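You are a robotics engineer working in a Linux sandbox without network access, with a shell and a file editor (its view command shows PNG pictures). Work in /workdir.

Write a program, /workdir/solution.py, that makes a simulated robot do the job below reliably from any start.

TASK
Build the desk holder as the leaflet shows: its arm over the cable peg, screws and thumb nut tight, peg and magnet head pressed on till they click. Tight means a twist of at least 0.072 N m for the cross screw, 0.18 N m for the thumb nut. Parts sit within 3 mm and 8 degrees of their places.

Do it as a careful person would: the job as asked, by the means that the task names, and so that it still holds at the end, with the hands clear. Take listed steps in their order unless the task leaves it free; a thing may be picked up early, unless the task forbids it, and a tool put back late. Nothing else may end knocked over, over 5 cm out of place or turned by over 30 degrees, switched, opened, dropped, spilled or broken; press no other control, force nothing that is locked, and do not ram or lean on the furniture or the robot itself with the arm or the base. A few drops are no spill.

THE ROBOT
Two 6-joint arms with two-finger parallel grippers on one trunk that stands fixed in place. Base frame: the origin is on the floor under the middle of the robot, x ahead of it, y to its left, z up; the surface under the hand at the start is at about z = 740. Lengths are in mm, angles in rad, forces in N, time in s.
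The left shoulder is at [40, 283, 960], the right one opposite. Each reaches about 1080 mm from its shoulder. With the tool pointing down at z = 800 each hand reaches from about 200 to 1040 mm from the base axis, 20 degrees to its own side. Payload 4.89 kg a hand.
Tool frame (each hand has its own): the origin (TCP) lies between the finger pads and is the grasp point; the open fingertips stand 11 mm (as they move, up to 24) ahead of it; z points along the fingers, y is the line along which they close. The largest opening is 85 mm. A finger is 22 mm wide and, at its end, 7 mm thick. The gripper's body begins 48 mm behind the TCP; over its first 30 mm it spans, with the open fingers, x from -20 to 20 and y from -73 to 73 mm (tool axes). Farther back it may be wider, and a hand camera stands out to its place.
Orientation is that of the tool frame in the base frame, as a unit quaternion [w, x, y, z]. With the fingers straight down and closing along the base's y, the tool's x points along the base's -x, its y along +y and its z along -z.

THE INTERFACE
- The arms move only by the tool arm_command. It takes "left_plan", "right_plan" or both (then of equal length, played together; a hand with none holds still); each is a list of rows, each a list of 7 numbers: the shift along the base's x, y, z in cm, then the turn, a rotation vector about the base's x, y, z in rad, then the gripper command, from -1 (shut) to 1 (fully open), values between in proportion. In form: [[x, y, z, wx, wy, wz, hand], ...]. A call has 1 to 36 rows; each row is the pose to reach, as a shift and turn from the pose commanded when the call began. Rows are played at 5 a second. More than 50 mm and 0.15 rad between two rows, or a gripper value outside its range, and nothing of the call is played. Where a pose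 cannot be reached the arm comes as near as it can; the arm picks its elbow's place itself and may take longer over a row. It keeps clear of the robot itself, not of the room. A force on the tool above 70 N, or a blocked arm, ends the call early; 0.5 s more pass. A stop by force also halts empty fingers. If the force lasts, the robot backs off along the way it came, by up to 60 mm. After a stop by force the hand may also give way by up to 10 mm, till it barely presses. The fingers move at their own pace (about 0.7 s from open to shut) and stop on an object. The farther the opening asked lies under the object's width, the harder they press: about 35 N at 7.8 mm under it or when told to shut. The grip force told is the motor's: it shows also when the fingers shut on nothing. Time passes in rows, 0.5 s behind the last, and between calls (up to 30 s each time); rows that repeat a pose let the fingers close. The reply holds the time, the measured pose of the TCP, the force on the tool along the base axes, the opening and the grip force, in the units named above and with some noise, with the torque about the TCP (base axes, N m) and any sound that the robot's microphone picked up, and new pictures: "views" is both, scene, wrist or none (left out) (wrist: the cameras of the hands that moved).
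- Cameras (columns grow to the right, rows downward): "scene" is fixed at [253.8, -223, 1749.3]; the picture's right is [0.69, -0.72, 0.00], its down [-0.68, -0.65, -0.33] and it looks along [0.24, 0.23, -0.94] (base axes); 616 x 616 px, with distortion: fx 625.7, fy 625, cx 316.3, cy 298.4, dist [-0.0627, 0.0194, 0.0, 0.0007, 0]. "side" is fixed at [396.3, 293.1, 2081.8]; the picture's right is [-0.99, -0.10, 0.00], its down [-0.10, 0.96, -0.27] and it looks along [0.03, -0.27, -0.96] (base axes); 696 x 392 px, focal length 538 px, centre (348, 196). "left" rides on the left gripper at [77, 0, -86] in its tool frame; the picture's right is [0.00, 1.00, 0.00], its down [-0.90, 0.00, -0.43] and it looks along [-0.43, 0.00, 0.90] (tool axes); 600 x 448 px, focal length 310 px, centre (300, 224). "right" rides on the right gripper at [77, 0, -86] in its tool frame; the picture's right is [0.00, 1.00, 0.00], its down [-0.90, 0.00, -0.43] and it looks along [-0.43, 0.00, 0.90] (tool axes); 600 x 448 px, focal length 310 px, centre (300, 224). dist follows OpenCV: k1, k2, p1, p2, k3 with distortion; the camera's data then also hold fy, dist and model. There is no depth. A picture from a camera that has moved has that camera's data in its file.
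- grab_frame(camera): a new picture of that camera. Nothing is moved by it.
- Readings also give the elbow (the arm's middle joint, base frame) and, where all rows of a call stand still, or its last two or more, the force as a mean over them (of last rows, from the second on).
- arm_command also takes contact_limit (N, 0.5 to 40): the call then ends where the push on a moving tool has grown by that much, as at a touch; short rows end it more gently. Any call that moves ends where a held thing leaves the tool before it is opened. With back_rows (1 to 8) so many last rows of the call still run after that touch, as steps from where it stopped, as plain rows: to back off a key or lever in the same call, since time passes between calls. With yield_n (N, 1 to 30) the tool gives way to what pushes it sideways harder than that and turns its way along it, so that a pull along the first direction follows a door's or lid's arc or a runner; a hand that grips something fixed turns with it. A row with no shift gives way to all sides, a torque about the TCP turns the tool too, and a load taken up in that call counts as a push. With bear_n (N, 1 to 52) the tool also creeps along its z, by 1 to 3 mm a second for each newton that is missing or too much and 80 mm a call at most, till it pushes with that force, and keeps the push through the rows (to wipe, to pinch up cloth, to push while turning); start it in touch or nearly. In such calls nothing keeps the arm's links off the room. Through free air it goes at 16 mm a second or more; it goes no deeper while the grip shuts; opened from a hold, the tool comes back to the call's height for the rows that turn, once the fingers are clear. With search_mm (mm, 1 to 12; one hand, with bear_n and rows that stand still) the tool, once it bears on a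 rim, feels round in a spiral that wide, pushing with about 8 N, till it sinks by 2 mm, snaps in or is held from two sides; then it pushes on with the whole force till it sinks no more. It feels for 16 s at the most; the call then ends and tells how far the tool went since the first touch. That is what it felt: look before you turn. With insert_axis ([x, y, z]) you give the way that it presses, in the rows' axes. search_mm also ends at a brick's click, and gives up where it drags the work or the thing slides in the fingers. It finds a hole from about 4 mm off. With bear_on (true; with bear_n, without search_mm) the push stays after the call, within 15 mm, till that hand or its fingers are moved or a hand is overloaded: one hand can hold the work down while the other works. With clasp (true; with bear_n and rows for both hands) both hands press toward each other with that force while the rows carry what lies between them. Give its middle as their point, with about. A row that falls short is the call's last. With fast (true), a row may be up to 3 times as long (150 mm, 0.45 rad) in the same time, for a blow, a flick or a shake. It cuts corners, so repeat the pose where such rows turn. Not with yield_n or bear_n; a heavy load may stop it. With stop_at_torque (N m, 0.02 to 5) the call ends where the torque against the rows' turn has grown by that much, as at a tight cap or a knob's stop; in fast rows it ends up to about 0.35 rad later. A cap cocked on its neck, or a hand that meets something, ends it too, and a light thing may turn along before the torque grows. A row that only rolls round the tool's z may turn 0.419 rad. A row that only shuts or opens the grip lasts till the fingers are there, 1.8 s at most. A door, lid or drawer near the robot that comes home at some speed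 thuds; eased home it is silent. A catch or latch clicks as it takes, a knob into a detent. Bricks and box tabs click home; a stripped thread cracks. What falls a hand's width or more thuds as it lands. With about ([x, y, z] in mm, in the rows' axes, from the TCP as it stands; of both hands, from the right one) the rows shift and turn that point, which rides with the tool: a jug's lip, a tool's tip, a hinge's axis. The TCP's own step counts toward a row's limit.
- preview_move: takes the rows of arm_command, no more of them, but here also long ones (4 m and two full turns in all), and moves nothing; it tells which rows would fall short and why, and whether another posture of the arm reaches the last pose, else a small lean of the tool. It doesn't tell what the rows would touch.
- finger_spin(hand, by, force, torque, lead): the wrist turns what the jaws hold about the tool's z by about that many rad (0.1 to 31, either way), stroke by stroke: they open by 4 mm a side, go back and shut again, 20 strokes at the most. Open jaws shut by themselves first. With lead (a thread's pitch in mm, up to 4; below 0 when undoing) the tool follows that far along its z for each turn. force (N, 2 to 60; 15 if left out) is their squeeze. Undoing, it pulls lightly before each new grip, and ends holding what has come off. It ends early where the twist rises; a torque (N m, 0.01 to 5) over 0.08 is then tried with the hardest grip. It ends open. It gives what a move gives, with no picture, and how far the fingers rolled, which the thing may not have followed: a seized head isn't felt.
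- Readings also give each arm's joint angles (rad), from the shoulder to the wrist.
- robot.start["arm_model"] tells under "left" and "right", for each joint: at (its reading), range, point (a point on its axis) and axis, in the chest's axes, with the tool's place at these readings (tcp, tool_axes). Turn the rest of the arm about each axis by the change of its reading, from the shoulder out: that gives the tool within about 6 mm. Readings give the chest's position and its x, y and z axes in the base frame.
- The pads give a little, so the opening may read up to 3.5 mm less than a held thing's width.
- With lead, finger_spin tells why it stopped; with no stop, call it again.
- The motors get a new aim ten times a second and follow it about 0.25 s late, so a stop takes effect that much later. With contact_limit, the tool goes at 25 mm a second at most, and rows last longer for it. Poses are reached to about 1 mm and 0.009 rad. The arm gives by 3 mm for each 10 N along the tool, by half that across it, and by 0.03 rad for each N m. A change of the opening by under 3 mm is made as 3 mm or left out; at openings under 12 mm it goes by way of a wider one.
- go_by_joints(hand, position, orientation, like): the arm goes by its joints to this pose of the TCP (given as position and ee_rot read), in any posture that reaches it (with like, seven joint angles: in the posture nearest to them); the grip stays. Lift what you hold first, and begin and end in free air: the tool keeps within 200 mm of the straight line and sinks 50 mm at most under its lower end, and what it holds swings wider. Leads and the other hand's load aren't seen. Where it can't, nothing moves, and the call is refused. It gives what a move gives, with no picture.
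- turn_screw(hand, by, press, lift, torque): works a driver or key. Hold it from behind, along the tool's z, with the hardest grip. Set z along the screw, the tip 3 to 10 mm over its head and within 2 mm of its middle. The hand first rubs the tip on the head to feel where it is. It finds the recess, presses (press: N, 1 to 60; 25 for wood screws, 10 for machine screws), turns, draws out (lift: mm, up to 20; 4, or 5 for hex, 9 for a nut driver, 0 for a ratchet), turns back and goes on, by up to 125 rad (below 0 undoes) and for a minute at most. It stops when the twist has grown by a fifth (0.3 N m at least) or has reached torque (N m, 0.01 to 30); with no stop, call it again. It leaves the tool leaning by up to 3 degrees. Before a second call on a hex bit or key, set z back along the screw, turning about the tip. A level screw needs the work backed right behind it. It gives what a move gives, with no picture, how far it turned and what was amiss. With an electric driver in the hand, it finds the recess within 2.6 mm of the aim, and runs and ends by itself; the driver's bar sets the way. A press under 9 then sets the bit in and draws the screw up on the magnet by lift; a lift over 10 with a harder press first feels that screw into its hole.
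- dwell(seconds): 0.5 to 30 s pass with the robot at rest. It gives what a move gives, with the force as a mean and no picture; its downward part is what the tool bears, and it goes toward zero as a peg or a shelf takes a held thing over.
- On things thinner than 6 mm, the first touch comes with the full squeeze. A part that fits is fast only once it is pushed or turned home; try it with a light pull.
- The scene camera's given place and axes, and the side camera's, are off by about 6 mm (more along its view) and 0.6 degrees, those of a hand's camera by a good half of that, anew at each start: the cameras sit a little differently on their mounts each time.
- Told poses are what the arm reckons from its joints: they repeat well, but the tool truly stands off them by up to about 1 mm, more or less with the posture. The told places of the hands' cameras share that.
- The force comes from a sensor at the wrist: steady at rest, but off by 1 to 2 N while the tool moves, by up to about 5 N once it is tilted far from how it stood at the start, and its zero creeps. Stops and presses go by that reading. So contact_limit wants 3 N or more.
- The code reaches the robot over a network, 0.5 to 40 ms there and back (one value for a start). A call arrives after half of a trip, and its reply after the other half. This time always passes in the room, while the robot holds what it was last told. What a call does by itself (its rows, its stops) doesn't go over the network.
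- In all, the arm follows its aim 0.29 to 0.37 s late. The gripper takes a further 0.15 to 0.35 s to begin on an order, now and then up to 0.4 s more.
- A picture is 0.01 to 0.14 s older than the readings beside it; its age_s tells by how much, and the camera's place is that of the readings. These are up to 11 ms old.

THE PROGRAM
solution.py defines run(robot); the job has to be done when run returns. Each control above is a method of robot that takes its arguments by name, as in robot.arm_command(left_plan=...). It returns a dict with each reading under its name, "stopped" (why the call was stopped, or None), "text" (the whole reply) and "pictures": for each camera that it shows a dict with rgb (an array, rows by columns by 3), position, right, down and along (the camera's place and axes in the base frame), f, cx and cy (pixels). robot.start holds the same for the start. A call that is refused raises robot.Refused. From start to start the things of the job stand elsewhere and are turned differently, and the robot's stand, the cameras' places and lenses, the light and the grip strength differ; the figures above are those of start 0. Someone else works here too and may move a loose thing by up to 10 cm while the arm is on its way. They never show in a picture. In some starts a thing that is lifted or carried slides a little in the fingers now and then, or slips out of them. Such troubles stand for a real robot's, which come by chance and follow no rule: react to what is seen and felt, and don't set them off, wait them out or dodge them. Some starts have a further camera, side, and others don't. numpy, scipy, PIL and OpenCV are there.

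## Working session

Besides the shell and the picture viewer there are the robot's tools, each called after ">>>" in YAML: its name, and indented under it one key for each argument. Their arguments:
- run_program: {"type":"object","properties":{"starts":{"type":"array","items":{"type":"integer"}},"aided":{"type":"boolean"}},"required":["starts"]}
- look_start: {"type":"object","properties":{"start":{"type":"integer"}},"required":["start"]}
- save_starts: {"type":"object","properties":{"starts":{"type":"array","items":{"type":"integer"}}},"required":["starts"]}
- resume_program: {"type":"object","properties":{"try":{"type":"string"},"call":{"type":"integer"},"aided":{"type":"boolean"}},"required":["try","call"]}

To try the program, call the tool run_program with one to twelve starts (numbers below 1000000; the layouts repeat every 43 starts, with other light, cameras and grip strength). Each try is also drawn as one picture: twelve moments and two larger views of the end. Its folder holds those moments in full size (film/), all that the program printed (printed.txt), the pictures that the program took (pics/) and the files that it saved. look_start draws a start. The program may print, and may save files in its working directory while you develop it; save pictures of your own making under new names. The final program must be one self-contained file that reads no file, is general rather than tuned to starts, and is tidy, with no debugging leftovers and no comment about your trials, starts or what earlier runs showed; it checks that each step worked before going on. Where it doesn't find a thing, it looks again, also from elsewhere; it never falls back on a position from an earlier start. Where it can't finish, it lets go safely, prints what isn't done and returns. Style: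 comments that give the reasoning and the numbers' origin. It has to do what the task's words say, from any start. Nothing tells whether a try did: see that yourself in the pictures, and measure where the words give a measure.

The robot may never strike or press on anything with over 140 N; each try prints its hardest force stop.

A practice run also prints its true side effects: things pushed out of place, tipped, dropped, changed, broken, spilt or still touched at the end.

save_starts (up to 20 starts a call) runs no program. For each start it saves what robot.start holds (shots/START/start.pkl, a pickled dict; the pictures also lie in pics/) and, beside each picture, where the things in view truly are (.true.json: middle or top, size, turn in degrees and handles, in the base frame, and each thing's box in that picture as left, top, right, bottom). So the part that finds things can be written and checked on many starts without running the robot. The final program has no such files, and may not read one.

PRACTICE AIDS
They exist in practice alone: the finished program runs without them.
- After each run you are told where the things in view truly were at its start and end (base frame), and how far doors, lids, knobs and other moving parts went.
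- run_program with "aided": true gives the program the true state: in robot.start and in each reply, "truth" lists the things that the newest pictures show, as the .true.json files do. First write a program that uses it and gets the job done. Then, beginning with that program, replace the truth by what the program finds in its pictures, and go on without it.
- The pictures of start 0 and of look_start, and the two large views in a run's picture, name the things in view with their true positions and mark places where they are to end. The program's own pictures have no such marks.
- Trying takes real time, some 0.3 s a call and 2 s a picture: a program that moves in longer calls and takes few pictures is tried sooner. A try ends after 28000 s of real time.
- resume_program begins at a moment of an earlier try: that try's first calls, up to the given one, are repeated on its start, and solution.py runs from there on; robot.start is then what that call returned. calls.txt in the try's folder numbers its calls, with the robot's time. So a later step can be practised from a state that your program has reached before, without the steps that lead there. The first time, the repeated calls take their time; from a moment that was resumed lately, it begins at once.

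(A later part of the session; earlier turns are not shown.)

```bash
cd /workdir && cat src/c_vision.py src/d_hand.py
```

```text
# ---------------------------------------------------------------- pictures

# Typical log(R/G) and log(B/G) of the materials.
HUES = {"mat": (-0.40, -0.04), "table": (-0.20, 0.14), "grey": (-0.05, 0.04), "blue": (-0.31, 0.45),
        "orange": (0.60, -0.22)}


class View:
    """A picture of a hand camera, with the means to compare it with the shapes."""

    def __init__(self, picture, camera, opening):
        self.camera, self.opening = camera, opening
        self.rgb = picture["rgb"].astype(np.float32)
        self.told = shift(picture["position"])
        axes = np.array([picture["right"], picture["down"], picture["along"]]).T
        self.told[:3, :3] = Rotation.from_matrix(axes).as_matrix()
        self.focal = picture["f"]
        self.centre = np.array([picture["cx"], picture["cy"]]) - 0.5    # told from a pixel's corner
        soft = np.log(cv2.GaussianBlur(self.rgb, (0, 0), 1.2) + 4)
        self.light, self.hue = soft[..., 1], soft[..., ::2] - soft[..., 1:2]
        # The root evens out the grain between dark and bright places.
        root = cv2.GaussianBlur(np.sqrt(self.rgb + 8), (0, 0), 0.7)
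        self.slope_x, self.slope_y = (cv2.Scharr(root, -1, a, 1 - a) for a in (1, 0))
        self.grain = max(2.5 * np.median(norm(np.dstack([self.slope_x, self.slope_y]), axis=2)), 3.0)
        self._edge_maps, self._colour_maps = None, {}
        self.place()

    def place(self):
        """Works out where the picture was taken, by the camera's present calibration."""
        self.pose = inv(self.camera.pallet) @ self.told @ self.camera.error
        self.eye = self.pose[:3, 3]
        self.tool = inv(self.camera.pallet) @ self.told @ inv(self.camera.told_mount)
        self.hand = [solid.at(self.tool) for solid, _ in gripper(self.opening)[4:]]

    def project(self, points):
        seen = (np.asarray(points, float) - self.eye) @ self.pose[:3, :3]
        return self.centre + self.focal * seen[..., :2] / np.maximum(seen[..., 2:], 1)

    def shows(self, points, solids=(), grow=0.0):
        pixels = self.project(points)
        inside = (pixels > 3).all(1) & (pixels < np.array(self.light.shape[::-1]) - 4).all(1)
        return inside & ~hidden(self.hand, points, self.eye, 0.8) & ~hidden(solids, points, self.eye, grow)

    @staticmethod
    def sample(image, pixels):
        """The image's values at a two-dimensional array of pixels."""
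        return cv2.remap(image, pixels.astype(np.float32), None, cv2.INTER_LINEAR)

    def from_above(self, image, xs, ys, z):
        return self.sample(image, self.project(grid(xs, ys, [z]).reshape(len(xs), len(ys), 3)))

    def colour_map(self, colour):
        """For each pixel the chance that it has this colour.  The mat serves as the grey card."""
        maps = self._colour_maps
        if not maps:
            hue = self.hue - self.camera.cast
            odds = {name: np.exp(-np.minimum(norm(hue - np.float32(typical), axis=2) / 0.03, 60))
                    for name, typical in HUES.items()}
            total = sum(odds.values())
            maps.update({name: value / total for name, value in odds.items()})
            on_mat = maps["mat"] > 0.5
            light = self.light - np.median(self.light[on_mat] if on_mat.any() else self.light)
            maps["light"] = maps["grey"] * np.clip(1 + 3 * light, 0, 1)
            maps["dark"] = np.maximum(maps["grey"] * np.clip(0.7 - 3 * light, 0, 1), np.clip(-3 - 5 * light, 0, 1))
        return maps[colour]

    def edge_strength(self, slope_x, slope_y, normal_x, normal_y):
        """Contrast across an edge with this normal, in units of the grain; nothing if it runs another way."""
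        across = ((slope_x * normal_x + slope_y * normal_y) ** 2).sum(-1)
        along = ((slope_x * normal_y - slope_y * normal_x) ** 2).sum(-1)
        return np.sqrt(np.maximum(across - 3 * along, 0)) / self.grain

    @property
    def edge_maps(self):
        """For each of eight directions, how near each pixel is to an edge of that direction (0 to 1)."""
        if self._edge_maps is None:
            maps = []
            for angle in np.arange(8) * np.pi / 8:
                x, y = float(np.cos(angle)), float(np.sin(angle))
                strength = self.edge_strength(self.slope_x, self.slope_y, x, y)
                beside = [np.roll(strength, (round(side * y), round(side * x)), (0, 1)) for side in (-1, 1)]
                ridge = ((strength >= np.maximum(*beside)) * saturate(strength)).astype(np.float32)
                maps.append(np.max([ridge, 0.8 * cv2.dilate(ridge, np.ones((3, 3))),
                                    0.4 * cv2.dilate(ridge, np.ones((5, 5)))], axis=0))
            self._edge_maps = np.array(maps)
        return self._edge_maps

    def outline(self, shape, pose, solids=()):
        """The shape's visible edge samples: points, pixels, normals and lengths in the picture."""
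        points, pieces = shape.edges(pose, self.eye)
        shown = self.shows(points, solids, -0.5)
        points, pieces = points[shown], pieces[shown]
        pixels = self.project(points)
        runs = self.project(points + pieces / 2) - self.project(points - pieces / 2)
        return points, pixels, unit(runs)[:, ::-1] * (1, -1), norm(runs, axis=1)

    def nearest_edges(self, pixels, normals, reach):
        """For each sample the offset, along its normal, of the best edge within reach, and its quality."""
        offsets = np.arange(-np.ceil(reach) - 1, np.ceil(reach) + 1.1, 0.5)
        spots = pixels[:, None] + offsets[:, None] * normals[:, None]
        strength = self.edge_strength(self.sample(self.slope_x, spots), self.sample(self.slope_y, spots),
                                      normals[:, None, :1], normals[:, None, 1:])
        before, here, after = strength[:, :-4], strength[:, 2:-2], strength[:, 4:]
        is_peak = (here >= strength[:, 1:-3]) & (here >= strength[:, 3:-1])
        merit = is_peak * saturate(here) * here ** 0.25 * np.exp(-(offsets[2:-2] / reach) ** 2)
        best = np.arange(len(pixels)), merit.argmax(1)
        fine = 0.5 * (after - before)[best] / np.maximum((2 * here - before - after)[best], 1e-6)
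        return offsets[2:-2][best[1]] + np.clip(fine, -0.5, 0.5), is_peak[best] * saturate(here[best])


def saturate(strength):
    return strength ** 2 / (1 + strength ** 2)


class Camera:
    """A hand camera's calibration: its error on the mount, and the pallet's pose as this arm reckons it.

    The told place is off by several mm, far more than the parts' play.  The labels on the mat, seen with the
    hand turned different ways, tell that error from the pallet's pose.
    """

    def __init__(self):
        self.pallet = self.first_guess = shift(0, 0, 740 - TABLE_Z)
        self.error = self.told_mount = np.eye(4)
        self.cast = np.zeros(2, np.float32)
        self.unknowns = np.zeros(12)
        self.mounts, self.casts, self.sightings = [], [], []

    def take(self, picture, tool_in_base, opening):
        view = View(picture, self, opening)
        self.mounts.append(inv(tool_in_base) @ view.told)
        self.told_mount = np.mean(self.mounts, axis=0)
        view.place()
        return view

    def find_pallet(self, view):
        """Matches the green of the mat, with its holes, in a view from high up.  Tells whether it is there."""
        xs, ys = (view.eye[k] + np.arange(-700, 700, 2.5) for k in (0, 1))
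        green = -view.hue.sum(2)
        seen = view.shows(grid(xs, ys, [0]), view.hand, 3).reshape(len(xs), len(ys))
        plan = view.from_above(green, xs, ys, 0)
        plan = (np.clip((plan - np.percentile(plan[seen], (30, 93)).mean()) * 8, -1, 1) * seen).astype(np.float32)
        span = np.arange(-400, 401, 2.5)
        points = grid(span, span, [0])
        off_mat = distances([PALLET], points)
        pattern = np.select([distances(PRINT, points) <= 0, distances(FIXTURES[:1], points) <= 0, off_mat <= 0,
                             off_mat < 30], [-6, -2, 1, -1])
        pattern = pattern.reshape(len(span), -1).astype(np.float32)
        matches = []
        for yaw in range(-30, 31):
            spin = cv2.getRotationMatrix2D((len(span) // 2, len(span) // 2), yaw, 1)
            match = cv2.matchTemplate(plan, cv2.warpAffine(pattern, spin, pattern.shape), cv2.TM_CCORR)
            _, value, _, (column, row) = cv2.minMaxLoc(match)
            matches.append((value / np.abs(pattern).sum(), xs[row] + 400, ys[column] + 400, yaw))
        value, x, y, yaw = max(matches)
        if value > 0.35:
            self.pallet = self.first_guess = self.pallet @ shift(x, y, 0) @ turn(Z, yaw)
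        return value > 0.35

    def learn(self, view):
        """Adds the labels in this view to the calibration; returns their number."""
        view.place()
        found = [(label, point) for label in LABELS if (point := self.find_label(view, label)) is not None]
        for label, point in found:
            ray = apply(inv(view.pose), point)
            self.sightings.append((inv(view.told), (label[0], label[1], LABEL_Z, 1), ray[:2] / ray[2]))
        spots = grid(range(-140, 141, 20), range(-290, 291, 20), [0])
        spots = spots[view.shows(spots, FIXTURES + PRINT, 4)]
        if len(spots) > 100:
            self.casts.append(np.median(view.sample(view.hue, view.project(spots)[None])[0], axis=0) - HUES["mat"])
            self.cast = np.median(self.casts, axis=0).astype(np.float32)
        if found:
            self.adjust(view.focal)
        view.place()
        return len(found)

    @staticmethod
    def find_label(view, label):
        """Where the label's middle seems to lie on the mat, or None if it isn't seen whole."""
        x, y, width = label
        if not view.shows(grid((x - 9, x + 9), (y - width / 2 - 3, y + width / 2 + 3), [0])).all():
            return None
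        step = 0.25
        xs, ys = x + np.arange(-20, 20, step), y + np.arange(-width / 2 - 15, width / 2 + 15, step)
        red = view.from_above(view.rgb[..., 0], xs, ys, LABEL_Z)
        mat, paper = np.percentile(red, (45, 97))
        mask = cv2.morphologyEx(np.uint8(red > (mat + paper) / 2), cv2.MORPH_CLOSE, np.ones((11, 11)))
        for contour in cv2.findContours(mask, cv2.RETR_EXTERNAL, cv2.CHAIN_APPROX_NONE)[0]:
            hull = cv2.convexHull(contour)
            short, long = sorted(np.array(cv2.minAreaRect(hull)[1]) * step)
            moments = cv2.moments(hull)
            if abs(short - LABEL_HEIGHT) < 1.5 and abs(long - width) < 2 and moments["m00"] * step ** 2 > 0.9 * short * long:
                return (xs[0] + step * moments["m01"] / moments["m00"], ys[0] + step * moments["m10"] / moments["m00"],
                        LABEL_Z)
        return None

    def adjust(self, focal):
        to_camera, points, rays = (np.array(column) for column in zip(*self.sightings))
        # What is known beforehand: the mount to some mm, the bench's height to a mm, and that it is level.
        spread = np.array([4, 4, 4, 0.007, 0.007, 0.007, 20, 20, 1, 0.002, 0.002, 0.05])

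        def misfit(unknowns):
            in_base = points @ (self.first_guess @ screw_motion(unknowns[6:])).T
            seen = np.einsum("nij,nj->ni", to_camera, in_base) @ inv(screw_motion(unknowns[:6])).T
            pixels = focal * (seen[:, :2] / seen[:, 2:3] - rays).ravel() / 0.25
            return np.r_[pixels / (1 + (pixels / 2) ** 2) ** 0.25, unknowns / spread]

        self.unknowns = least_squares(misfit, self.unknowns, x_scale=spread).x
        self.error = screw_motion(self.unknowns[:6])
        self.pallet = self.first_guess @ screw_motion(self.unknowns[6:])


# ---------------------------------------------------------------- finding things in pictures

@dataclass
class Fit:
    pose: np.ndarray
    share: float        # of the visible outline that lies on edges in the pictures
    merit: float        # for comparing fits in the same pictures
    length: float       # of the visible outline, in pixels


FREE = (10, 10, 10, 0.3, 0.3, 0.3)


def fit(shape, guess, views, solids=(), spread=FREE, reach=4.0, frame=None):
    """Moves the shape from the guess till its outline lies on the edges in the views; the solids may hide it.

    spread says how far the guess may be off along and about the axes of the frame (the pallet's axes at the
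    shape's middle if left out), reach how far in pixels.
    """
    middle = apply(guess, shape.middle)
    frame = shift(middle) if frame is None else frame
    near = [solid for solid in solids
            if any(solid.entry(view.eye, middle[None], norm(shape.size) / 2)[0] < 1 for view in views)]
    basis = np.kron(np.eye(2), frame[:3, :3]) * spread
    change = np.zeros(6)
    for width in np.r_[np.geomspace(reach, 1.5, 6), 1.5, 1.5]:
        motion = basis @ change
        pose = turned_about(frame[:3, 3], motion) @ guess
        normal_matrix, pull = np.eye(6), -change
        matched = total = 0.0
        for view in views:
            points, pixels, normals, lengths = view.outline(shape, pose, near)
            if not len(points):
                continue
            blur = max(1, shape.slop * view.focal / norm(middle - view.eye))
            offsets, quality = view.nearest_edges(pixels, normals, width * blur)
            slopes = np.stack([((view.project(points + 0.1 * axis) - pixels) * normals).sum(1) / 0.1
                               for axis in np.eye(3)], 1)
            jacobian = np.c_[slopes, np.cross(points - frame[:3, 3] - motion[:3], slopes)] @ basis
            weights = quality * np.minimum(lengths, 6) / (blur ** 2 + (2.5 * offsets / width) ** 2) / 3
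            normal_matrix = normal_matrix + jacobian.T @ (jacobian * weights[:, None])
            pull = pull + jacobian.T @ (weights * offsets)
            matched += (lengths * quality * np.exp(-(offsets / blur / 1.2) ** 2)).sum()
            total += lengths.sum()
        change = change + np.linalg.solve(normal_matrix, pull)
    # A quarter of any outline meets some edge by chance.
    return Fit(pose, matched / (total + 10), matched - 0.25 * total, total)


def ground_height(solids, points):
    """The height of whatever a part could lie on at these places."""
    above = np.c_[points[:, :2], np.full(len(points), 30.0)]
    fall = np.min([solid.entry(above, above - 50 * Z) for solid in solids], axis=0)
    return np.maximum(30 - 50 * np.maximum(fall, 0), TABLE_Z)


def colour_spots(shape, views, things, count=4):
    """The likeliest places for a part: patches of its colour that the known things don't account for."""
    step = 3
    xs, ys = np.arange(-200, 330, step), np.arange(-390, 480, step)
    points = grid(xs, ys, [0])
    points[:, 2] = ground_height(FLOORS + FIXTURES[:1], points) + (4 if shape.colour == "light" else 10)
    known = things + FIXTURES[1:] + (FIXTURES[:1] + PRINT + RIM if shape.colour in ("light", "dark") else [])
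    votes, seen = np.zeros(len(points)), np.zeros(len(points))
    for view in views:
        shown = view.shows(points)
        shown[shown] = ~hidden(known, view.eye + (points[shown] - view.eye) * 1.2, view.eye, 1.5)
        pixels = view.project(points).reshape(len(xs), -1, 2)
        votes += shown * view.sample(view.colour_map(shape.colour), pixels).ravel()
        seen += shown
    plan = (votes / (seen + 0.5)).reshape(len(xs), -1)
    plan[:, ys < -335] *= 0.35      # the grey floor shows through the bench's clear edge strip
    blur = max(np.median(shape.size) / 2.5, 3) / step
    plan = cv2.GaussianBlur(plan, (0, 0), blur) - 0.8 * cv2.GaussianBlur(plan, (0, 0), 3 * blur)
    spots = []
    while len(spots) < count and plan.max() > 0.01:
        spots.append(points[plan.argmax()])
        plan[(norm(points - spots[-1], axis=1) < np.median(shape.size) / 2 + 12).reshape(plan.shape)] = 0
    return spots


def search(shape, spot, views, solids):
    """Tries all the ways the part can lie about this spot; returns the most promising poses."""
    radius = norm(shape.size) / 2
    span = np.linspace(-24, 24, 21) if radius > 41 else np.linspace(-12, 12, 15)
    around = spot + grid(np.linspace(-radius, radius, 9), np.linspace(-radius, radius, 9), [0])
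    heights = ground_height(solids, around)
    offsets = grid(span, span, [z for z in (TABLE_Z, 0, 9, 14) if (np.abs(heights - z) < 2.5).any()] or [0])
    guesses = []
    for rest in shape.rests:
        period = shape.symmetry if abs(rest[2, 2]) > 0.999 else 360
        tried = []
        for yaw in np.arange(0, max(period, 1), 400 / radius if radius > 41 else 20):
            pose = turn(Z, yaw) @ rest
            pose = shift(*(spot - apply(pose, shape.showy))[:2], -apply(pose, shape.skin)[:, 2].min()) @ pose
            merits = sum(template_merits(view, shape, pose, offsets) for view in views)
            tried.append((merits.max(), shift(offsets[merits.argmax()]) @ pose))
        guesses += sorted(tried, key=lambda guess: -guess[0])[:2]
    return [pose for _, pose in sorted(guesses, key=lambda guess: -guess[0])[:12]]


def best_fit(shape, guesses, views, solids):
    """The best of these guesses that has the part's colour and neither floats nor sinks into anything."""
    fits = [fit(shape, guess, views, solids) for guess in guesses]
    for found in sorted(fits, key=lambda found: -found.merit):
        gap = distances(solids, apply(found.pose, shape.skin)).min()
        apart = distances(solids, apply(found.pose, [shape.middle]))[0] > 0
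        if abs(gap) < 3 and apart and colour_share(shape, found.pose, views) > 0.15:
            return levelled(shape, found, views, solids)
    return None


def levelled(shape, found, views, solids):
    """A part that seems to stand nearly upright is taken to stand flat on its support, if that fits as well."""
    if degrees_between(found.pose[:3, 2], Z) > 14:
        return found
    middle = apply(found.pose, shape.middle)
    flat = shift(middle) @ swing(found.pose[:3, 2], Z) @ shift(-middle) @ found.pose
    flat = raised(flat, 1.5 - distances(solids, apply(raised(flat, 1.5), shape.skin[shape.skin[:, 2] < 0.1])).min())
    flat = fit(shape, flat, views, solids, (3, 3, 0, 0, 0, 0.1))
    return flat if flat.share > 0.85 * found.share else found


def template_merits(view, shape, pose, offsets):
    """How well the shape's outline meets the view's edges, for each of these shifts of the pose."""
    _, pixels, normals, lengths = view.outline(shape, pose)
    middle = apply(pose, shape.middle)
    moved = pixels[:, None] + (view.project(middle + offsets) - view.project(middle))
    maps = view.edge_maps
    columns, rows = (np.clip(np.rint(moved[..., k]).astype(int), 0, maps.shape[2 - k] - 1) for k in (0, 1))
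    directions = np.rint(np.arctan2(normals[:, 1], normals[:, 0]) * 8 / np.pi).astype(int) % 8
    return lengths @ (maps[directions[:, None], rows, columns] - 0.3)


def colour_share(shape, pose, views):
    points = apply(pose, shape.middle + 0.8 * (shape.skin - shape.middle))
    return np.mean([view.sample(view.colour_map(shape.colour), view.project(points)[None]).mean() for view in views])


def find_tip(view, tip):
    """How far along the tool's x the driver's tip truly is from this point, or None if it doesn't show.

    The shaft mirrors what lies behind it, only darker, so the tip is where a dark stripe ends.
    """
    step, run = 0.25, 16
    offsets = np.arange(-14, 14, step)
    points = tip + grid(offsets, (-6.5, -5.5, -0.7, 0, 0.7, 5.5, 6.5), [0]) @ view.tool[:3, :3].T
    light = np.log(view.sample(view.rgb, view.project(points).reshape(len(offsets), -1, 2)).mean(2) + 4)
    beside = np.minimum(light[:, :2].mean(1), light[:, 5:].mean(1))
    stripe = 1 - np.exp(light[:, 2:5].mean(1) - beside)
    fall = np.correlate(stripe, np.r_[np.ones(run), -np.ones(run)] / run)
    return offsets[fall.argmax() + run] if fall.max() > 0.1 else None


def find_leaflet(views):
    """The leaflet as a solid, from its lower edge: the first wide white band behind the pallet.  Or None."""
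    xs, ys = np.arange(120, 340, 2.0), np.arange(-330, 365, 4.0)
    points = grid(xs, ys, [TABLE_Z])
    seen = np.array([view.shows(points).reshape(len(xs), -1) for view in views])
    light = np.array([view.from_above(view.colour_map("light"), xs, ys, TABLE_Z) for view in views])
    white = (light * seen).sum(0) / (seen.sum(0) + 0.1)
    white = cv2.morphologyEx(white, cv2.MORPH_OPEN, np.ones((4, 1)))
    rise = np.clip((white[3:] - white[:-3]) * seen.any(0)[:-3], 0, 1)
    best = (0,)
    for yaw, x in itertools.product(np.arange(-25, 25, 0.5), range(166, 300, 2)):
        rows = np.rint((x - np.tan(np.radians(yaw)) * ys - xs[0] - 3) / 2).astype(int)
        edge = rise[np.clip(rows, 0, len(rise) - 1), np.arange(len(ys))]
        cover = np.convolve(edge, np.ones(105) / 105, "same")       # 105 steps are its width
        y = ys[cover > cover.max() - 0.02].mean()
        best = max(best, (cover.max(), x - np.tan(np.radians(yaw)) * y, y, yaw))
    return LEAFLET.at(shift(best[1], best[2], TABLE_Z) @ turn(Z, best[3])) if best[0] > 0.3 else None


# ---------------------------------------------------------------- one arm

DOWN = turn(Y, 180)     # the tool pointing down, its camera toward the robot
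WIDE = 85.0
LEANS = sorted({side * lean for side in (-1, 1) for lean in (0, 6, 12, 18, 25, *range(35, 160, 10))})


def attitude(tool):
    """Splits the tool's orientation into a spin about the vertical and a lean (a rotation vector)."""
    lean = swing(-Z, tool[:3, 2])
    rest = lean.T @ tool @ DOWN
    return np.r_[rotation_vector(lean)[:2], np.arctan2(rest[1, 0], rest[0, 0])]


def from_attitude(position, lean_and_spin):
    return screw_motion(np.r_[position, lean_and_spin[:2], 0]) @ turn(Z, np.degrees(lean_and_spin[2])) @ DOWN


@dataclass
class Posture:
    """How the arm stands for a pose of the tool."""
    spin: float         # the tool's turn about the vertical, counted the way the last joint gets there
    strain: float       # 0 when at ease, inf when out of reach
    links: np.ndarray   # points along wrist and forearm


class Hand:
    """Moves one arm and reads its sensors."""

    def __init__(self, robot, name):
        self.robot, self.name = robot, name
        self.shoulder = np.add(robot.start["arm_model"][name]["point"][0], robot.start["chest position"])
        self.side = np.sign(self.shoulder[1])
        self.camera = Camera()
        self.read(robot.start)
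        self.aim = self.reached     # the pose last commanded, in the base frame; rows count from it
        self.jaw = min(self.opening, WIDE)

    def read(self, reply):
        self.reply = reply
        self.reached = shift(reply[self.name + "_position"])
        self.reached[:3, :3] = Rotation.from_quat(np.roll(reply[self.name + "_ee_rot"], -1)).as_matrix()
        self.force = np.array(reply.get(self.name + "_mean force", reply[self.name + "_ft_force"]))
        self.torque = np.array(reply[self.name + "_torque"])
        self.opening = min(reply[self.name + "_gripper_width"], WIDE)

    @property
    def tool(self):
        return inv(self.camera.pallet) @ self.reached

    @property
    def parking(self):
        """Out to its own side, over the boxes and under the shelf."""
        return inv(self.camera.pallet) @ shift(450, 640 * self.side, 1120) @ DOWN

    def posture(self, tool):
        """Solves the arm (elbow up); the link lengths are those of arm_model."""
        shoulder = apply(inv(self.camera.pallet), self.shoulder)
        wrist = apply(tool, (0, 0, -242))
        x, y, _ = wrist - shoulder
        heading = np.arctan2(y, x) + self.side * np.arcsin(min(134 / np.hypot(x, y), 1))
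        across = np.array([-np.sin(heading), np.cos(heading), 0])
        inward = unit(np.cross(across, tool[:3, 2]))
        roll = np.arctan2(inward @ tool[:3, 1], inward @ tool[:3, 0])
        knuckle = wrist + 100 * inward
        forearm = knuckle + 127 * self.side * across
        span, along = norm(forearm - shoulder), unit(forearm - shoulder)
        ahead = (span ** 2 + 425 ** 2 - 392 ** 2) / (2 * span)
        elbow = shoulder + ahead * along + np.sqrt(max(425 ** 2 - ahead ** 2, 0)) * np.cross(along, across)
        links = np.vstack([np.linspace(wrist, knuckle, 4), np.linspace(knuckle, forearm, 4),
                           np.linspace(forearm, elbow, 10)])
        strain = max(abs(roll) - 1.2, 0) * 2 + max(380 - np.hypot(x, y), 330 - span, span - 720, 0) / 5
        if abs(roll) > 2.9 or not 220 < span < 795 or np.hypot(x, y) < 260 or abs(across @ tool[:3, 2]) > 0.9:
            strain = np.inf
        return Posture(heading + roll, strain, links)

    def way(self, start, end, step=45.0, angle=0.11):
        """Poses along the straight line to the end, turning the way round that the last joint can follow."""
        first, change = attitude(start), attitude(end) - attitude(start)
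        by_joints = self.posture(end).spin - self.posture(start).spin
        change[2] = by_joints + wrap(change[2] - by_joints)
        run = end[:3, 3] - start[:3, 3]
        count = int(max(norm(run) / step, (norm(change[:2]) + abs(change[2])) / angle)) + 1
        return [from_attitude(start[:3, 3] + share * run, first + share * change)
                for share in np.arange(1, count + 1) / count]

    def rows(self, poses):
        rows, last = [], np.zeros(3)
        for pose in poses:
            pose = self.camera.pallet @ pose
            short = rotation_vector(pose @ inv(self.aim))
            last = min((short, short - 2 * np.pi * unit(short)), key=lambda vector: norm(vector - last))
            rows.append([*(pose[:3, 3] - self.aim[:3, 3]) / 10, *last, 2 * self.jaw / WIDE - 1])
        return np.array(rows).tolist()

    def reaches(self, stops):
        """Whether the arm gets to each of these poses in turn without meeting the robot or a joint's end."""
        poses = [pose for a, b in zip([self.tool] + stops, stops) for pose in self.way(a, b, 1000, 1.5)]
        try:
            return "fall short" not in self.robot.preview_move(**{self.name + "_plan": self.rows(poses)})["text"]
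        except self.robot.Refused:
            return False

    def play(self, poses, **options):
        """Plays the poses as rows; returns why that was stopped, or None."""
        while poses:
            # A call ends before it has turned half way round, where rotation vectors become ambiguous.
            turns = [norm(row[3:6]) for row in self.rows(poses[:36])]
            count = next((k for k, angle in enumerate(turns) if angle > 2.5), len(turns))
            self.read(self.robot.arm_command(**{self.name + "_plan": self.rows(poses[:count])}, **options))
            self.aim, poses = self.camera.pallet @ poses[count - 1], poses[count:]
            # After a stop, a press or a row out of reach, the robot counts on from where the tool is.
            if self.reply["stopped"] or "bear_n" in options or norm(self.aim[:3, 3] - self.reached[:3, 3]) > 3:
                self.aim = self.reached
            if self.reply["stopped"]:
                return self.reply["stopped"]
            if poses and self.aim is self.reached:
                return "out of reach"
        return None

    def move(self, *stops, step=45.0, **options):
        """Goes in straight lines through these poses, with a short halt at each."""
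        angle = 0.25 if options.get("fast") else 0.11
        starts = [inv(self.camera.pallet) @ self.aim, *stops]
        return self.play([pose for a, b in zip(starts, stops) for pose in self.way(a, b, step, angle) + [b]], **options)

    def home_in(self, target, back, **options):
        """Comes up to the target from this far back in two moves, each of which takes out the servos' error."""
        for share in (0.5, 0):
            self.aim = self.reached
            if stop := self.move(shift(share * back) @ target, step=5, **options):
                return stop
        return None

    def stay(self, rows, **options):
        return self.play([inv(self.camera.pallet) @ self.aim] * rows, **options)

    def press(self, force, rows=6, **options):
        """Bears straight down with this force, however the tool leans."""
        if degrees_between(self.tool[:3, 2], -Z) > 3:
            options["insert_axis"] = [0, 0, -1]
        return self.stay(rows, bear_n=force, **options)

    def set_jaw(self, opening):
        self.jaw = opening
        self.stay(3)

    def skill(self, name, **arguments):
        """Runs one of the robot's own routines; returns why it stopped, or None."""
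        self.read(getattr(self.robot, name)(hand=self.name, **arguments))
        self.aim = self.reached
        return self.reply["stopped"]

    def feel(self):
        """The upward force on the resting tool and the torque about the vertical, as means."""
        readings = []
        for _ in range(3):
            self.read(self.robot.dwell(seconds=0.5))
            readings.append((self.force[2], self.torque[2]))
        return np.mean(readings, axis=0)

    def look(self):
        picture = self.robot.grab_frame(camera=self.name)["pictures"][self.name]
        return self.camera.take(picture, self.reached, self.opening)
```

```bash
cd /workdir && cat src/e_bench.py
```

```text
# ---------------------------------------------------------------- what is where, and how to get at it

@dataclass(eq=False)
class Part:
    name: str
    shape: Shape
    host: "Part"                # the part that it goes in or on
    seat: np.ndarray            # its pose there, in the host's frame
    entry: float                # how far above the seat it first meets the host
    lean: float                 # the most that the tool may lean while putting it there, in degrees
    loose: float = 0.0          # how far above the seat it stays till it is pressed or screwed down
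    drop: float = 0.0           # how far above the seat it is let go, as the fingers have no more room
    home: np.ndarray = None     # its rest on the pallet, for the parts that have one
    socket: float = 0.0         # how deep it stands in that rest, for the parts that can't stand by themselves
    pose: np.ndarray = None     # where it was last seen or left; None if that isn't known
    leads: list = field(default_factory=list)   # poses worth a look when it is missing
    fitted: bool = False
    tight: bool = False

    @property
    def place(self):
        return self.host.pose @ self.seat

    @property
    def is_home(self):
        return self.is_over(self.home) and norm((self.pose - self.home)[:3, 3]) < 5

    def is_over(self, place):
        """Whether it is thought to be at this place or straight above it."""
        return place is not None and self.pose is not None and norm((self.pose - place)[:2, 3]) < 10


@dataclass
class Plan:
    hand: Hand
    pose: np.ndarray        # of the part, spun about its own axis if it is round
    hold: np.ndarray        # the tool in the part's frame
    grip: Grip
    opening: float
    goal: np.ndarray = None     # where the part goes
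    final: bool = False         # to its seat, not just to a place where it can be gripped better


def lean_cost(degrees):
    return degrees / 3 + (degrees / 15) ** 2


class Bench:
    """Keeps track of the things, looks for them, and moves the hands among them."""

    def __init__(self, robot, base, parts):
        self.hands = [Hand(robot, name) for name in ("right", "left")]
        self.hand = self.hands[0]       # the one at work; the other one is parked
        self.base, self.parts = base, parts
        self.leaflet = box((175, 400), (-330, 370), (TABLE_Z, 260))     # anywhere in there, till it is seen
        self.load = self.held = None    # the part in the hand, and its pose in the tool frame

    def things(self, without=None):
        """All that stands on the bench.  A missing part might be in its rest after all."""
        poses = {part: part.home if part.pose is None else part.pose for part in self.parts
                 if part not in (without, self.load)}
        return ROOM + [self.leaflet] + [solid for part, pose in poses.items() if pose is not None
                                        for solid in part.shape.at(pose)]

    def solids(self, without=None):
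        return FLOORS + FIXTURES + self.things(without)

    # ------------------------------------------------------------ moving

    @staticmethod
    def room(hand, tool, opening, solids):
        """How much more than their due gap the fingertips, and the rest of hand and wrist, keep from the solids."""
        points, gaps = gripper_skin(round(opening))
        spare = np.concatenate([distances(solids, piece, 24) for piece in np.array_split(apply(tool, points), 3)]) - gaps
        wrist = distances(solids, hand.posture(tool).links, 100).min() - 68
        return spare[gaps < 1].min(), min(spare[gaps > 1].min(), wrist)

    def open_above(self, hand, tool, opening, solids):
        """Whether the hand can come straight down to this pose."""
        return all(min(self.room(hand, raised(tool, height), opening, solids)) > 0
                   for height in (6, 14, 25, 40, 60, 85, 115, 150, 190))

    def travel(self, target):
        """Goes up, across and down, no higher than needed, so that a part that slips doesn't fall far."""
        hand, solids = self.hand, self.solids()
        start = hand.tool
        if self.gap(target, solids) < -1:
            raise Retry("there is no room for the hand")
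        lowest = min(start[2, 3], target[2, 3]) + min(norm((target - start)[:2, 3]), 25)
        # Till the column is fitted it may have been moved, so the empty hand stays over its height.
        if not self.load and any(part.shape is COLUMN and not part.fitted for part in self.parts):
            lowest = max(lowest, 170)
        for height in np.arange(lowest, max(lowest, 420) + 1, 15):
            stops = [raised(pose, max(height - pose[2, 3], 0)) for pose in (start, target)]
            across = stops[:1] + hand.way(*stops, step=15, angle=0.2)
            gaps = np.array([self.gap(tool, solids) for tool in across])
            # Near its ends the way may be as narrow as the ends themselves are.
            due = 2 * np.arange(len(gaps)) - 2
            if (gaps >= np.clip(np.minimum(gaps[0] + due, gaps[-1] + due[::-1]), -1, 12)).all():
                break
        stops = [stop for stop, end in zip(stops, (start, target)) if stop[2, 3] > end[2, 3] + 1] + [target]
        options = dict(step=25) if self.load else dict(step=55, fast=True)
        stop = hand.move(*stops, **options)
        if stop or norm((hand.tool - target)[:3, 3]) > 6:
            raise Retry(stop or "the hand fell short of its aim")

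    def gap(self, tool, solids):
        gap = min(self.room(self.hand, tool, self.hand.opening, solids))
        if self.load:
            gap = min(gap, distances(solids, apply(tool @ self.held, self.load.shape.skin)).min() - 2)
        return gap

    def park(self):
        if norm((self.hand.tool - self.hand.parking)[:3, 3]) > 10:
            self.travel(self.hand.parking)

    def try_hand(self, hand, stops):
        """Puts this hand to work if it reaches all these poses."""
        if hand is not self.hand:
            self.park()
        if not hand.reaches(stops):
            return False
        self.hand = hand
        if not hand.camera.sightings:
            self.calibrate()
        return True

    def effort(self, hand, tool):
        """The cost of choosing this hand and pose: strain, a change of hands, a long turn."""
        posture = hand.posture(tool)
        return posture.strain + (abs(posture.spin - hand.posture(hand.tool).spin) if hand is self.hand else 8)

    # ------------------------------------------------------------ looking

    def get_ready(self):
        """Finds the pallet from high up, then all that lies on it."""
        first, second = self.hands
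        for hand in (second, first):
            # 400 is over all that stands on the bench and keeps the wrist under the shelf.
            hand.move(raised(hand.tool, 400 - hand.tool[2, 3]), *([hand.parking] if hand is second else []))
        for x, y in ((480, 0), (400, 100), (400, -150), (560, 100), (560, -150)):
            first.move(shift(x, y, 400) @ turn(Y, 10) @ DOWN)
            view = first.look()
            if first.camera.find_pallet(view):
                break
        else:
            raise GiveUp("the pallet was not found")
        first.camera.learn(view)
        for part in self.parts:
            part.pose = part.home
        self.calibrate()
        second.camera.pallet = second.camera.first_guess = first.camera.first_guess
        self.survey()

    def look(self):
        view = self.hand.look()
        self.hand.camera.learn(view)
        return view

    @staticmethod
    def viewpoint(point, distance, slant, bearing):
        """The tool's pose for a picture of the point, which then shows 10 degrees above its middle.

        The camera looks along the bearing, slanting by so many degrees from the vertical.
        """
        camera = shift(point) @ turn(Z, bearing) @ turn(Y, -slant) @ shift(0, 0, distance)
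        return camera @ turn(Y, 25.5 - 10) @ DOWN @ shift(-77, 0, 86)

    def calibrate(self):
        """Shows the labels to the hand's camera from the front and from both sides."""
        side = self.hand.side
        for point, slant, bearing in (((-30, 60 * side, 0), 22, 80 * side), ((-40, 0, 0), -5, 0),
                                      ((0, 0, 0), 28, 0), ((-30, -60 * side, 0), 22, -80 * side)):
            tool = self.viewpoint(point, 380, slant, bearing)
            if self.hand.reaches([tool]):
                self.travel(tool)
                self.look()
        if len(self.hand.camera.sightings) < 8:
            raise GiveUp("the labels on the pallet were not found")

    def go_to_one_of(self, choices, opening, spare):
        """Takes a hand to the cheapest of these (cost, pose) that it has reach and this much spare room for."""
        solids = self.solids()
        ranked = [(cost + self.effort(hand, tool), hand, tool) for hand in self.hands for cost, tool in choices]
        for cost, hand, tool in sorted(ranked, key=lambda choice: choice[0]):
            if (cost < np.inf and all(min(self.room(hand, tool, jaw, solids)) > spare for jaw in (opening, hand.opening))
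                    and self.open_above(hand, tool, opening, solids) and self.try_hand(hand, [tool])):
                hand.jaw = opening
                self.travel(tool)
                if abs(hand.opening - opening) > 2:
                    hand.set_jaw(opening)
                return tool
        raise Retry("there is no room for the hand")

    def view_of(self, point, distance, slant, bearings=None):
        """Takes a picture of the point, as nearly as room and reach allow from there and from one of the bearings."""
        choices = []
        for bearing, farther, steeper in itertools.product(range(-180, 180, 30), (0, 50, 110, 200), (0, 18)):
            aside = min(abs(wrap(np.radians(bearing - wanted))) for wanted in bearings) if bearings else 0
            choices.append((12 * aside + farther / 8 + steeper / 3,
                            self.viewpoint(point, distance + farther, slant - steeper, bearing)))
        self.go_to_one_of(choices, WIDE, 15)
        return self.look()

    def views_of(self, point, distances_=(190, 170)):
        """Close pictures of the point from different sides."""
        views, bearings = [], None
        for distance in distances_:
            views.append(self.view_of(point, distance, 36, bearings))
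            used = [np.arctan2(*(point - view.eye)[1::-1]) for view in views]
            bearings = [b for b in range(-180, 180, 30) if np.abs(wrap(np.radians(b) - used)).min() > 1.5]
        return views

    def survey(self, bearing=0):
        """Looks over the whole bench for the leaflet and the parts that are missing."""
        side = self.hand.side
        views = [self.view_of((x, y * side, 0), 430, slant, [bearing])
                 for x, y, slant in ((-90, 190, -5), (120, 170, 18), (120, -170, 18), (-90, -190, -5))]
        for view in views:
            view.place()
        self.leaflet = find_leaflet(views) or self.leaflet
        for part in sorted(self.parts, key=lambda part: -norm(part.shape.size)):
            if part.pose is None:
                fits = self.candidates(part, views, colour_spots(part.shape, views, self.things(part)))
                part.leads = [found.pose for found in fits[:3]]
                if fits and fits[0].share > 0.4:
                    part.pose = part.leads.pop(0)

    def candidates(self, part, views, spots):
        """The best fit at each spot, best first.  A clear find ends the search."""
        solids, fits = self.solids(part), []
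        for spot in spots:
            seeing = sorted((view for view in views if view.shows(spot[None])[0]), key=lambda v: norm(v.eye - spot))
            if seeing and (found := best_fit(part.shape, search(part.shape, spot, seeing[:3], solids), seeing, solids)):
                fits.append(found)
                if found.share > 0.6 and found.merit > 60:
                    break
        return sorted(fits, key=lambda found: -found.merit / np.sqrt(found.length + 30))

    def leads(self, part):
        """The poses at which the part may be, the likeliest first.  As they run out, it looks for more."""
        for bearing in (None, 0, 60, -60):
            if bearing is not None:
                part.pose = None
                self.survey(bearing)
            poses, part.leads = [part.pose] + part.leads, []
            yield from (pose for pose in poses if pose is not None)
            if bearing is not None:
                # On the grey base a part's colour may not stand out, so it is sought all over it.
                part.pose = None
                views = self.views_of(apply(self.base.pose, BASE.middle), (250, 250))
                spots = apply(self.base.pose, grid(range(-60, 61, 20), range(-60, 61, 20), [14]))
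                yield from (found.pose for found in self.candidates(part, views, spots)[:2])

    def locate(self, part):
        """Finds the part's pose from close by and returns the fit."""
        for part.pose in self.leads(part):
            if found := self.inspect(part):
                part.pose = found.pose
                return found
        part.pose = None
        raise GiveUp(f"the {part.name} was not found")

    def inspect(self, part):
        """Looks closely at the place where the part is thought to be.  Returns its fit, or None."""
        shape = part.shape
        views = self.views_of(apply(part.pose, shape.middle), np.add((240, 160), shape.size[2] / 2))
        self.check_others(part, views)
        solids = self.solids(part)
        if part.is_over(part.home):
            rock = 0.03 if shape is DRIVER else 0       # the driver leans in its bore, on its tip
            play = 0.2 if shape in (DRIVER, SCREW) else 3
            found = fit(shape, part.home, views, solids, (play, play, 0, rock, rock, 0.05), frame=part.home)
            if found.share > 0.4:
                return found
        fits = [best_fit(shape, [part.pose] + search(shape, apply(part.pose, shape.showy), views, solids), views, solids)]
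        if part.is_over(part.place):
            # It may have come to rest anywhere on the way down to its seat.
            fits += [fit(shape, raised(part.place, up) @ turn(Z, spin), views, solids, (2, 2, 3, 0.1, 0.1, 0.2))
                     for up in np.arange(0, part.entry + 3, 5) for spin in range(0, shape.symmetry or 1, 12)]
        return max((found for found in fits if found and found.share > 0.45), key=lambda f: f.merit, default=None)

    def check_others(self, part, views):
        """Makes sure that the loose parts about this one are still where they were."""
        for other in self.parts:
            if other is not part and other.home is None and other.pose is not None and not other.fitted:
                found = fit(other.shape, other.pose, views, self.solids(other), (2, 2, 2, 0.1, 0.1, 0.1))
                if found.length > 150 and found.share < 0.25 and norm((other.pose - part.pose)[:2, 3]) < 220:
                    other.pose = None
                    self.survey()

    # ------------------------------------------------------------ planning a grip

    def picks(self, part):
        """All ways to grip the part with the tool pointing more or less down, each with its cost."""
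        shape = part.shape
        for grip in shape.grips:
            for spin, lean in itertools.product(range(0, 360, 180 if grip.flat else 15), LEANS):
                # The pads reach less far past the grip point when the tool leans, as their corners dip.
                past = grip.past if abs(lean) < 20 else min(grip.past, 6)
                hold = shift(grip.point) @ turn(Y, lean) @ DOWN @ shift(0, 0, past - finger_reach(grip.width))
                pose = part.pose
                if shape.symmetry:
                    hold = shift(grip.point) @ turn(Z, spin) @ shift(np.negative(grip.point)) @ hold
                else:
                    pose = pose @ turn(Z, spin)
                tool = pose @ hold
                slant = degrees_between(tool[:3, 2], -Z)
                if slant > 68 or abs(tool[2, 1]) > 0.55:
                    continue
                # A weight beside the line between the pads makes the part swivel in them.
                lever = abs(np.cross(apply(pose, shape.balance) - apply(pose, grip.point), Z) @ tool[:3, 1])
                cost = grip.cost + lean_cost(slant) + 30 * abs(tool[2, 1]) + lever * (not grip.flat)
                for hand in self.hands:
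                    effort = self.effort(hand, tool)
                    # Where room is short, the fingers open less, or take the part nearer to one of their sides.
                    for slack, aside in itertools.product((14, 7), (0, -6, 6)):
                        yield (cost + effort + 5 * (slack < 14) + abs(aside),
                               Plan(hand, pose, hold @ shift(aside, 0, 0), grip, grip.width + slack))

    def free_places(self, part, count=3):
        """Places on the mat with room for the part and the hand, those near the part first."""
        places = grid(range(-120, 121, 20), range(-270, 271, 20), [5])
        free = distances(FIXTURES + self.things(part), places, 200) - min(norm(part.shape.size[:2]) / 2, 35)
        tall = distances(self.things(part), places + 110 * Z, 130)
        near = apply(self.hand.tool @ self.held if self.load else part.pose, part.shape.middle)
        merit = 4 * np.minimum(free, 30) + tall - norm(places - near, axis=1) / 6 - np.abs(places[:, 0]) / 8
        chosen = []
        while len(chosen) < count:
            chosen.append(places[merit.argmax()] * (1, 1, 0))
            merit[norm(places - chosen[-1], axis=1) < 90] = -np.inf
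        return chosen

    def stopovers(self, part):
        """Where the part may be set down for a better grip, as goals: (cost, pose, final)."""
        shape, goals = part.shape, []
        if part.socket:
            return [(30, part.home @ spin, False) for spin in shape.spins]
        rests = [(60, np.eye(4))]
        if degrees_between(part.pose[:3, 2], Z) > 60:
            rests += [(200, rest) for rest in tilts(90, -90)]
        for (rank, place), (cost, rest) in itertools.product(enumerate(self.free_places(part)), rests):
            rest = shift(*-apply(rest, shape.middle)[:2], -apply(rest, shape.skin)[:, 2].min()) @ rest
            goals += [(cost + 4 * rank, shift(place) @ turn(Z, spin) @ rest, False) for spin in range(0, 360, 30)]
        return goals

    def plan(self, part):
        """Plans to take the part to its seat, or first to set it down better.  None if there is no way to grip it."""
        others = self.solids(part)
        seats = [(0, raised(part.place, part.drop) @ spin, True) for spin in part.shape.spins]
        for plan in itertools.islice(self.ranked_plans(part, seats + self.stopovers(part), others), 400):
            ends = [(pose @ plan.hold, others + part.shape.at(pose)) for pose in (plan.pose, plan.goal)]
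            if (all(self.open_above(plan.hand, tool, plan.opening, solids) for tool, solids in ends)
                    and self.try_hand(plan.hand, [raised(tool, up) for tool, _ in ends for up in (130, 0, 130)])):
                return plan
        return None

    def ranked_plans(self, part, goals, others):
        """The pairs of a grip and a goal that have room at both ends, the cheapest first.

        The check for room is slow, so a pair is only checked once the rest of its cost has its turn.
        """
        picks = [(cost, plan) for cost, plan in self.picks(part) if cost < np.inf]
        if not picks:
            return
        pick_costs, holds, poses = map(np.array, zip(*((cost, plan.hold, plan.pose) for cost, plan in picks)))
        goal_costs, places, finals = map(np.array, zip(*goals))
        slants = degrees_between(holds[:, :3, 2], -places[:, 2, :3].T)
        turns = degrees_between(poses[:, :3, 1], places[:, :3, 1].T)
        costs = pick_costs[:, None] + goal_costs + lean_cost(slants) + turns / 100
        pairs = np.argwhere(slants < np.where(finals, part.lean + 1, 68))
        pairs = pairs[costs[tuple(pairs.T)].argsort()].tolist()
        at_pick, at_goal, ready = {}, {}, []
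        for pair in pairs + [None]:
            while ready and (pair is None or ready[0][0] <= costs[pair[0], pair[1]]):
                _, pick, goal = heapq.heappop(ready)
                yield replace(picks[pick][1], goal=places[goal], final=finals[goal])
            if pair is None:
                return
            pick, goal = pair
            plan = picks[pick][1]
            key = plan.hand, plan.opening, plan.hold.tobytes(), goal
            if pick not in at_pick and at_goal.get(key) != np.inf:
                at_pick[pick] = self.tightness(plan, plan.pose, others)
                if at_pick[pick] < np.inf and min(self.room(plan.hand, plan.pose @ plan.hold, plan.opening,
                                                            part.shape.at(plan.pose))) < 0:
                    at_pick[pick] = np.inf
            if key not in at_goal and at_pick[pick] < np.inf:
                strain = plan.hand.posture(places[goal] @ plan.hold).strain
                at_goal[key] = strain + (strain < np.inf and self.tightness(plan, places[goal], others))
            if (cost := costs[pick, goal] + at_pick.get(pick, 0) + at_goal.get(key, 0)) < np.inf:
                heapq.heappush(ready, (cost, pick, goal))

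    def tightness(self, plan, pose, others):
        """The cost of little room around the grip on a part with this pose; inf where there is none."""
        tool = pose @ plan.hold
        tips, rest = self.room(plan.hand, tool, plan.opening, others)
        if min(tips, rest) < 0 or min(self.room(plan.hand, tool, plan.grip.width + 2, others)) < 0:
            return np.inf
        return 3 * max(1 - tips, 0) + 2 * max(6 - rest, 0)
```

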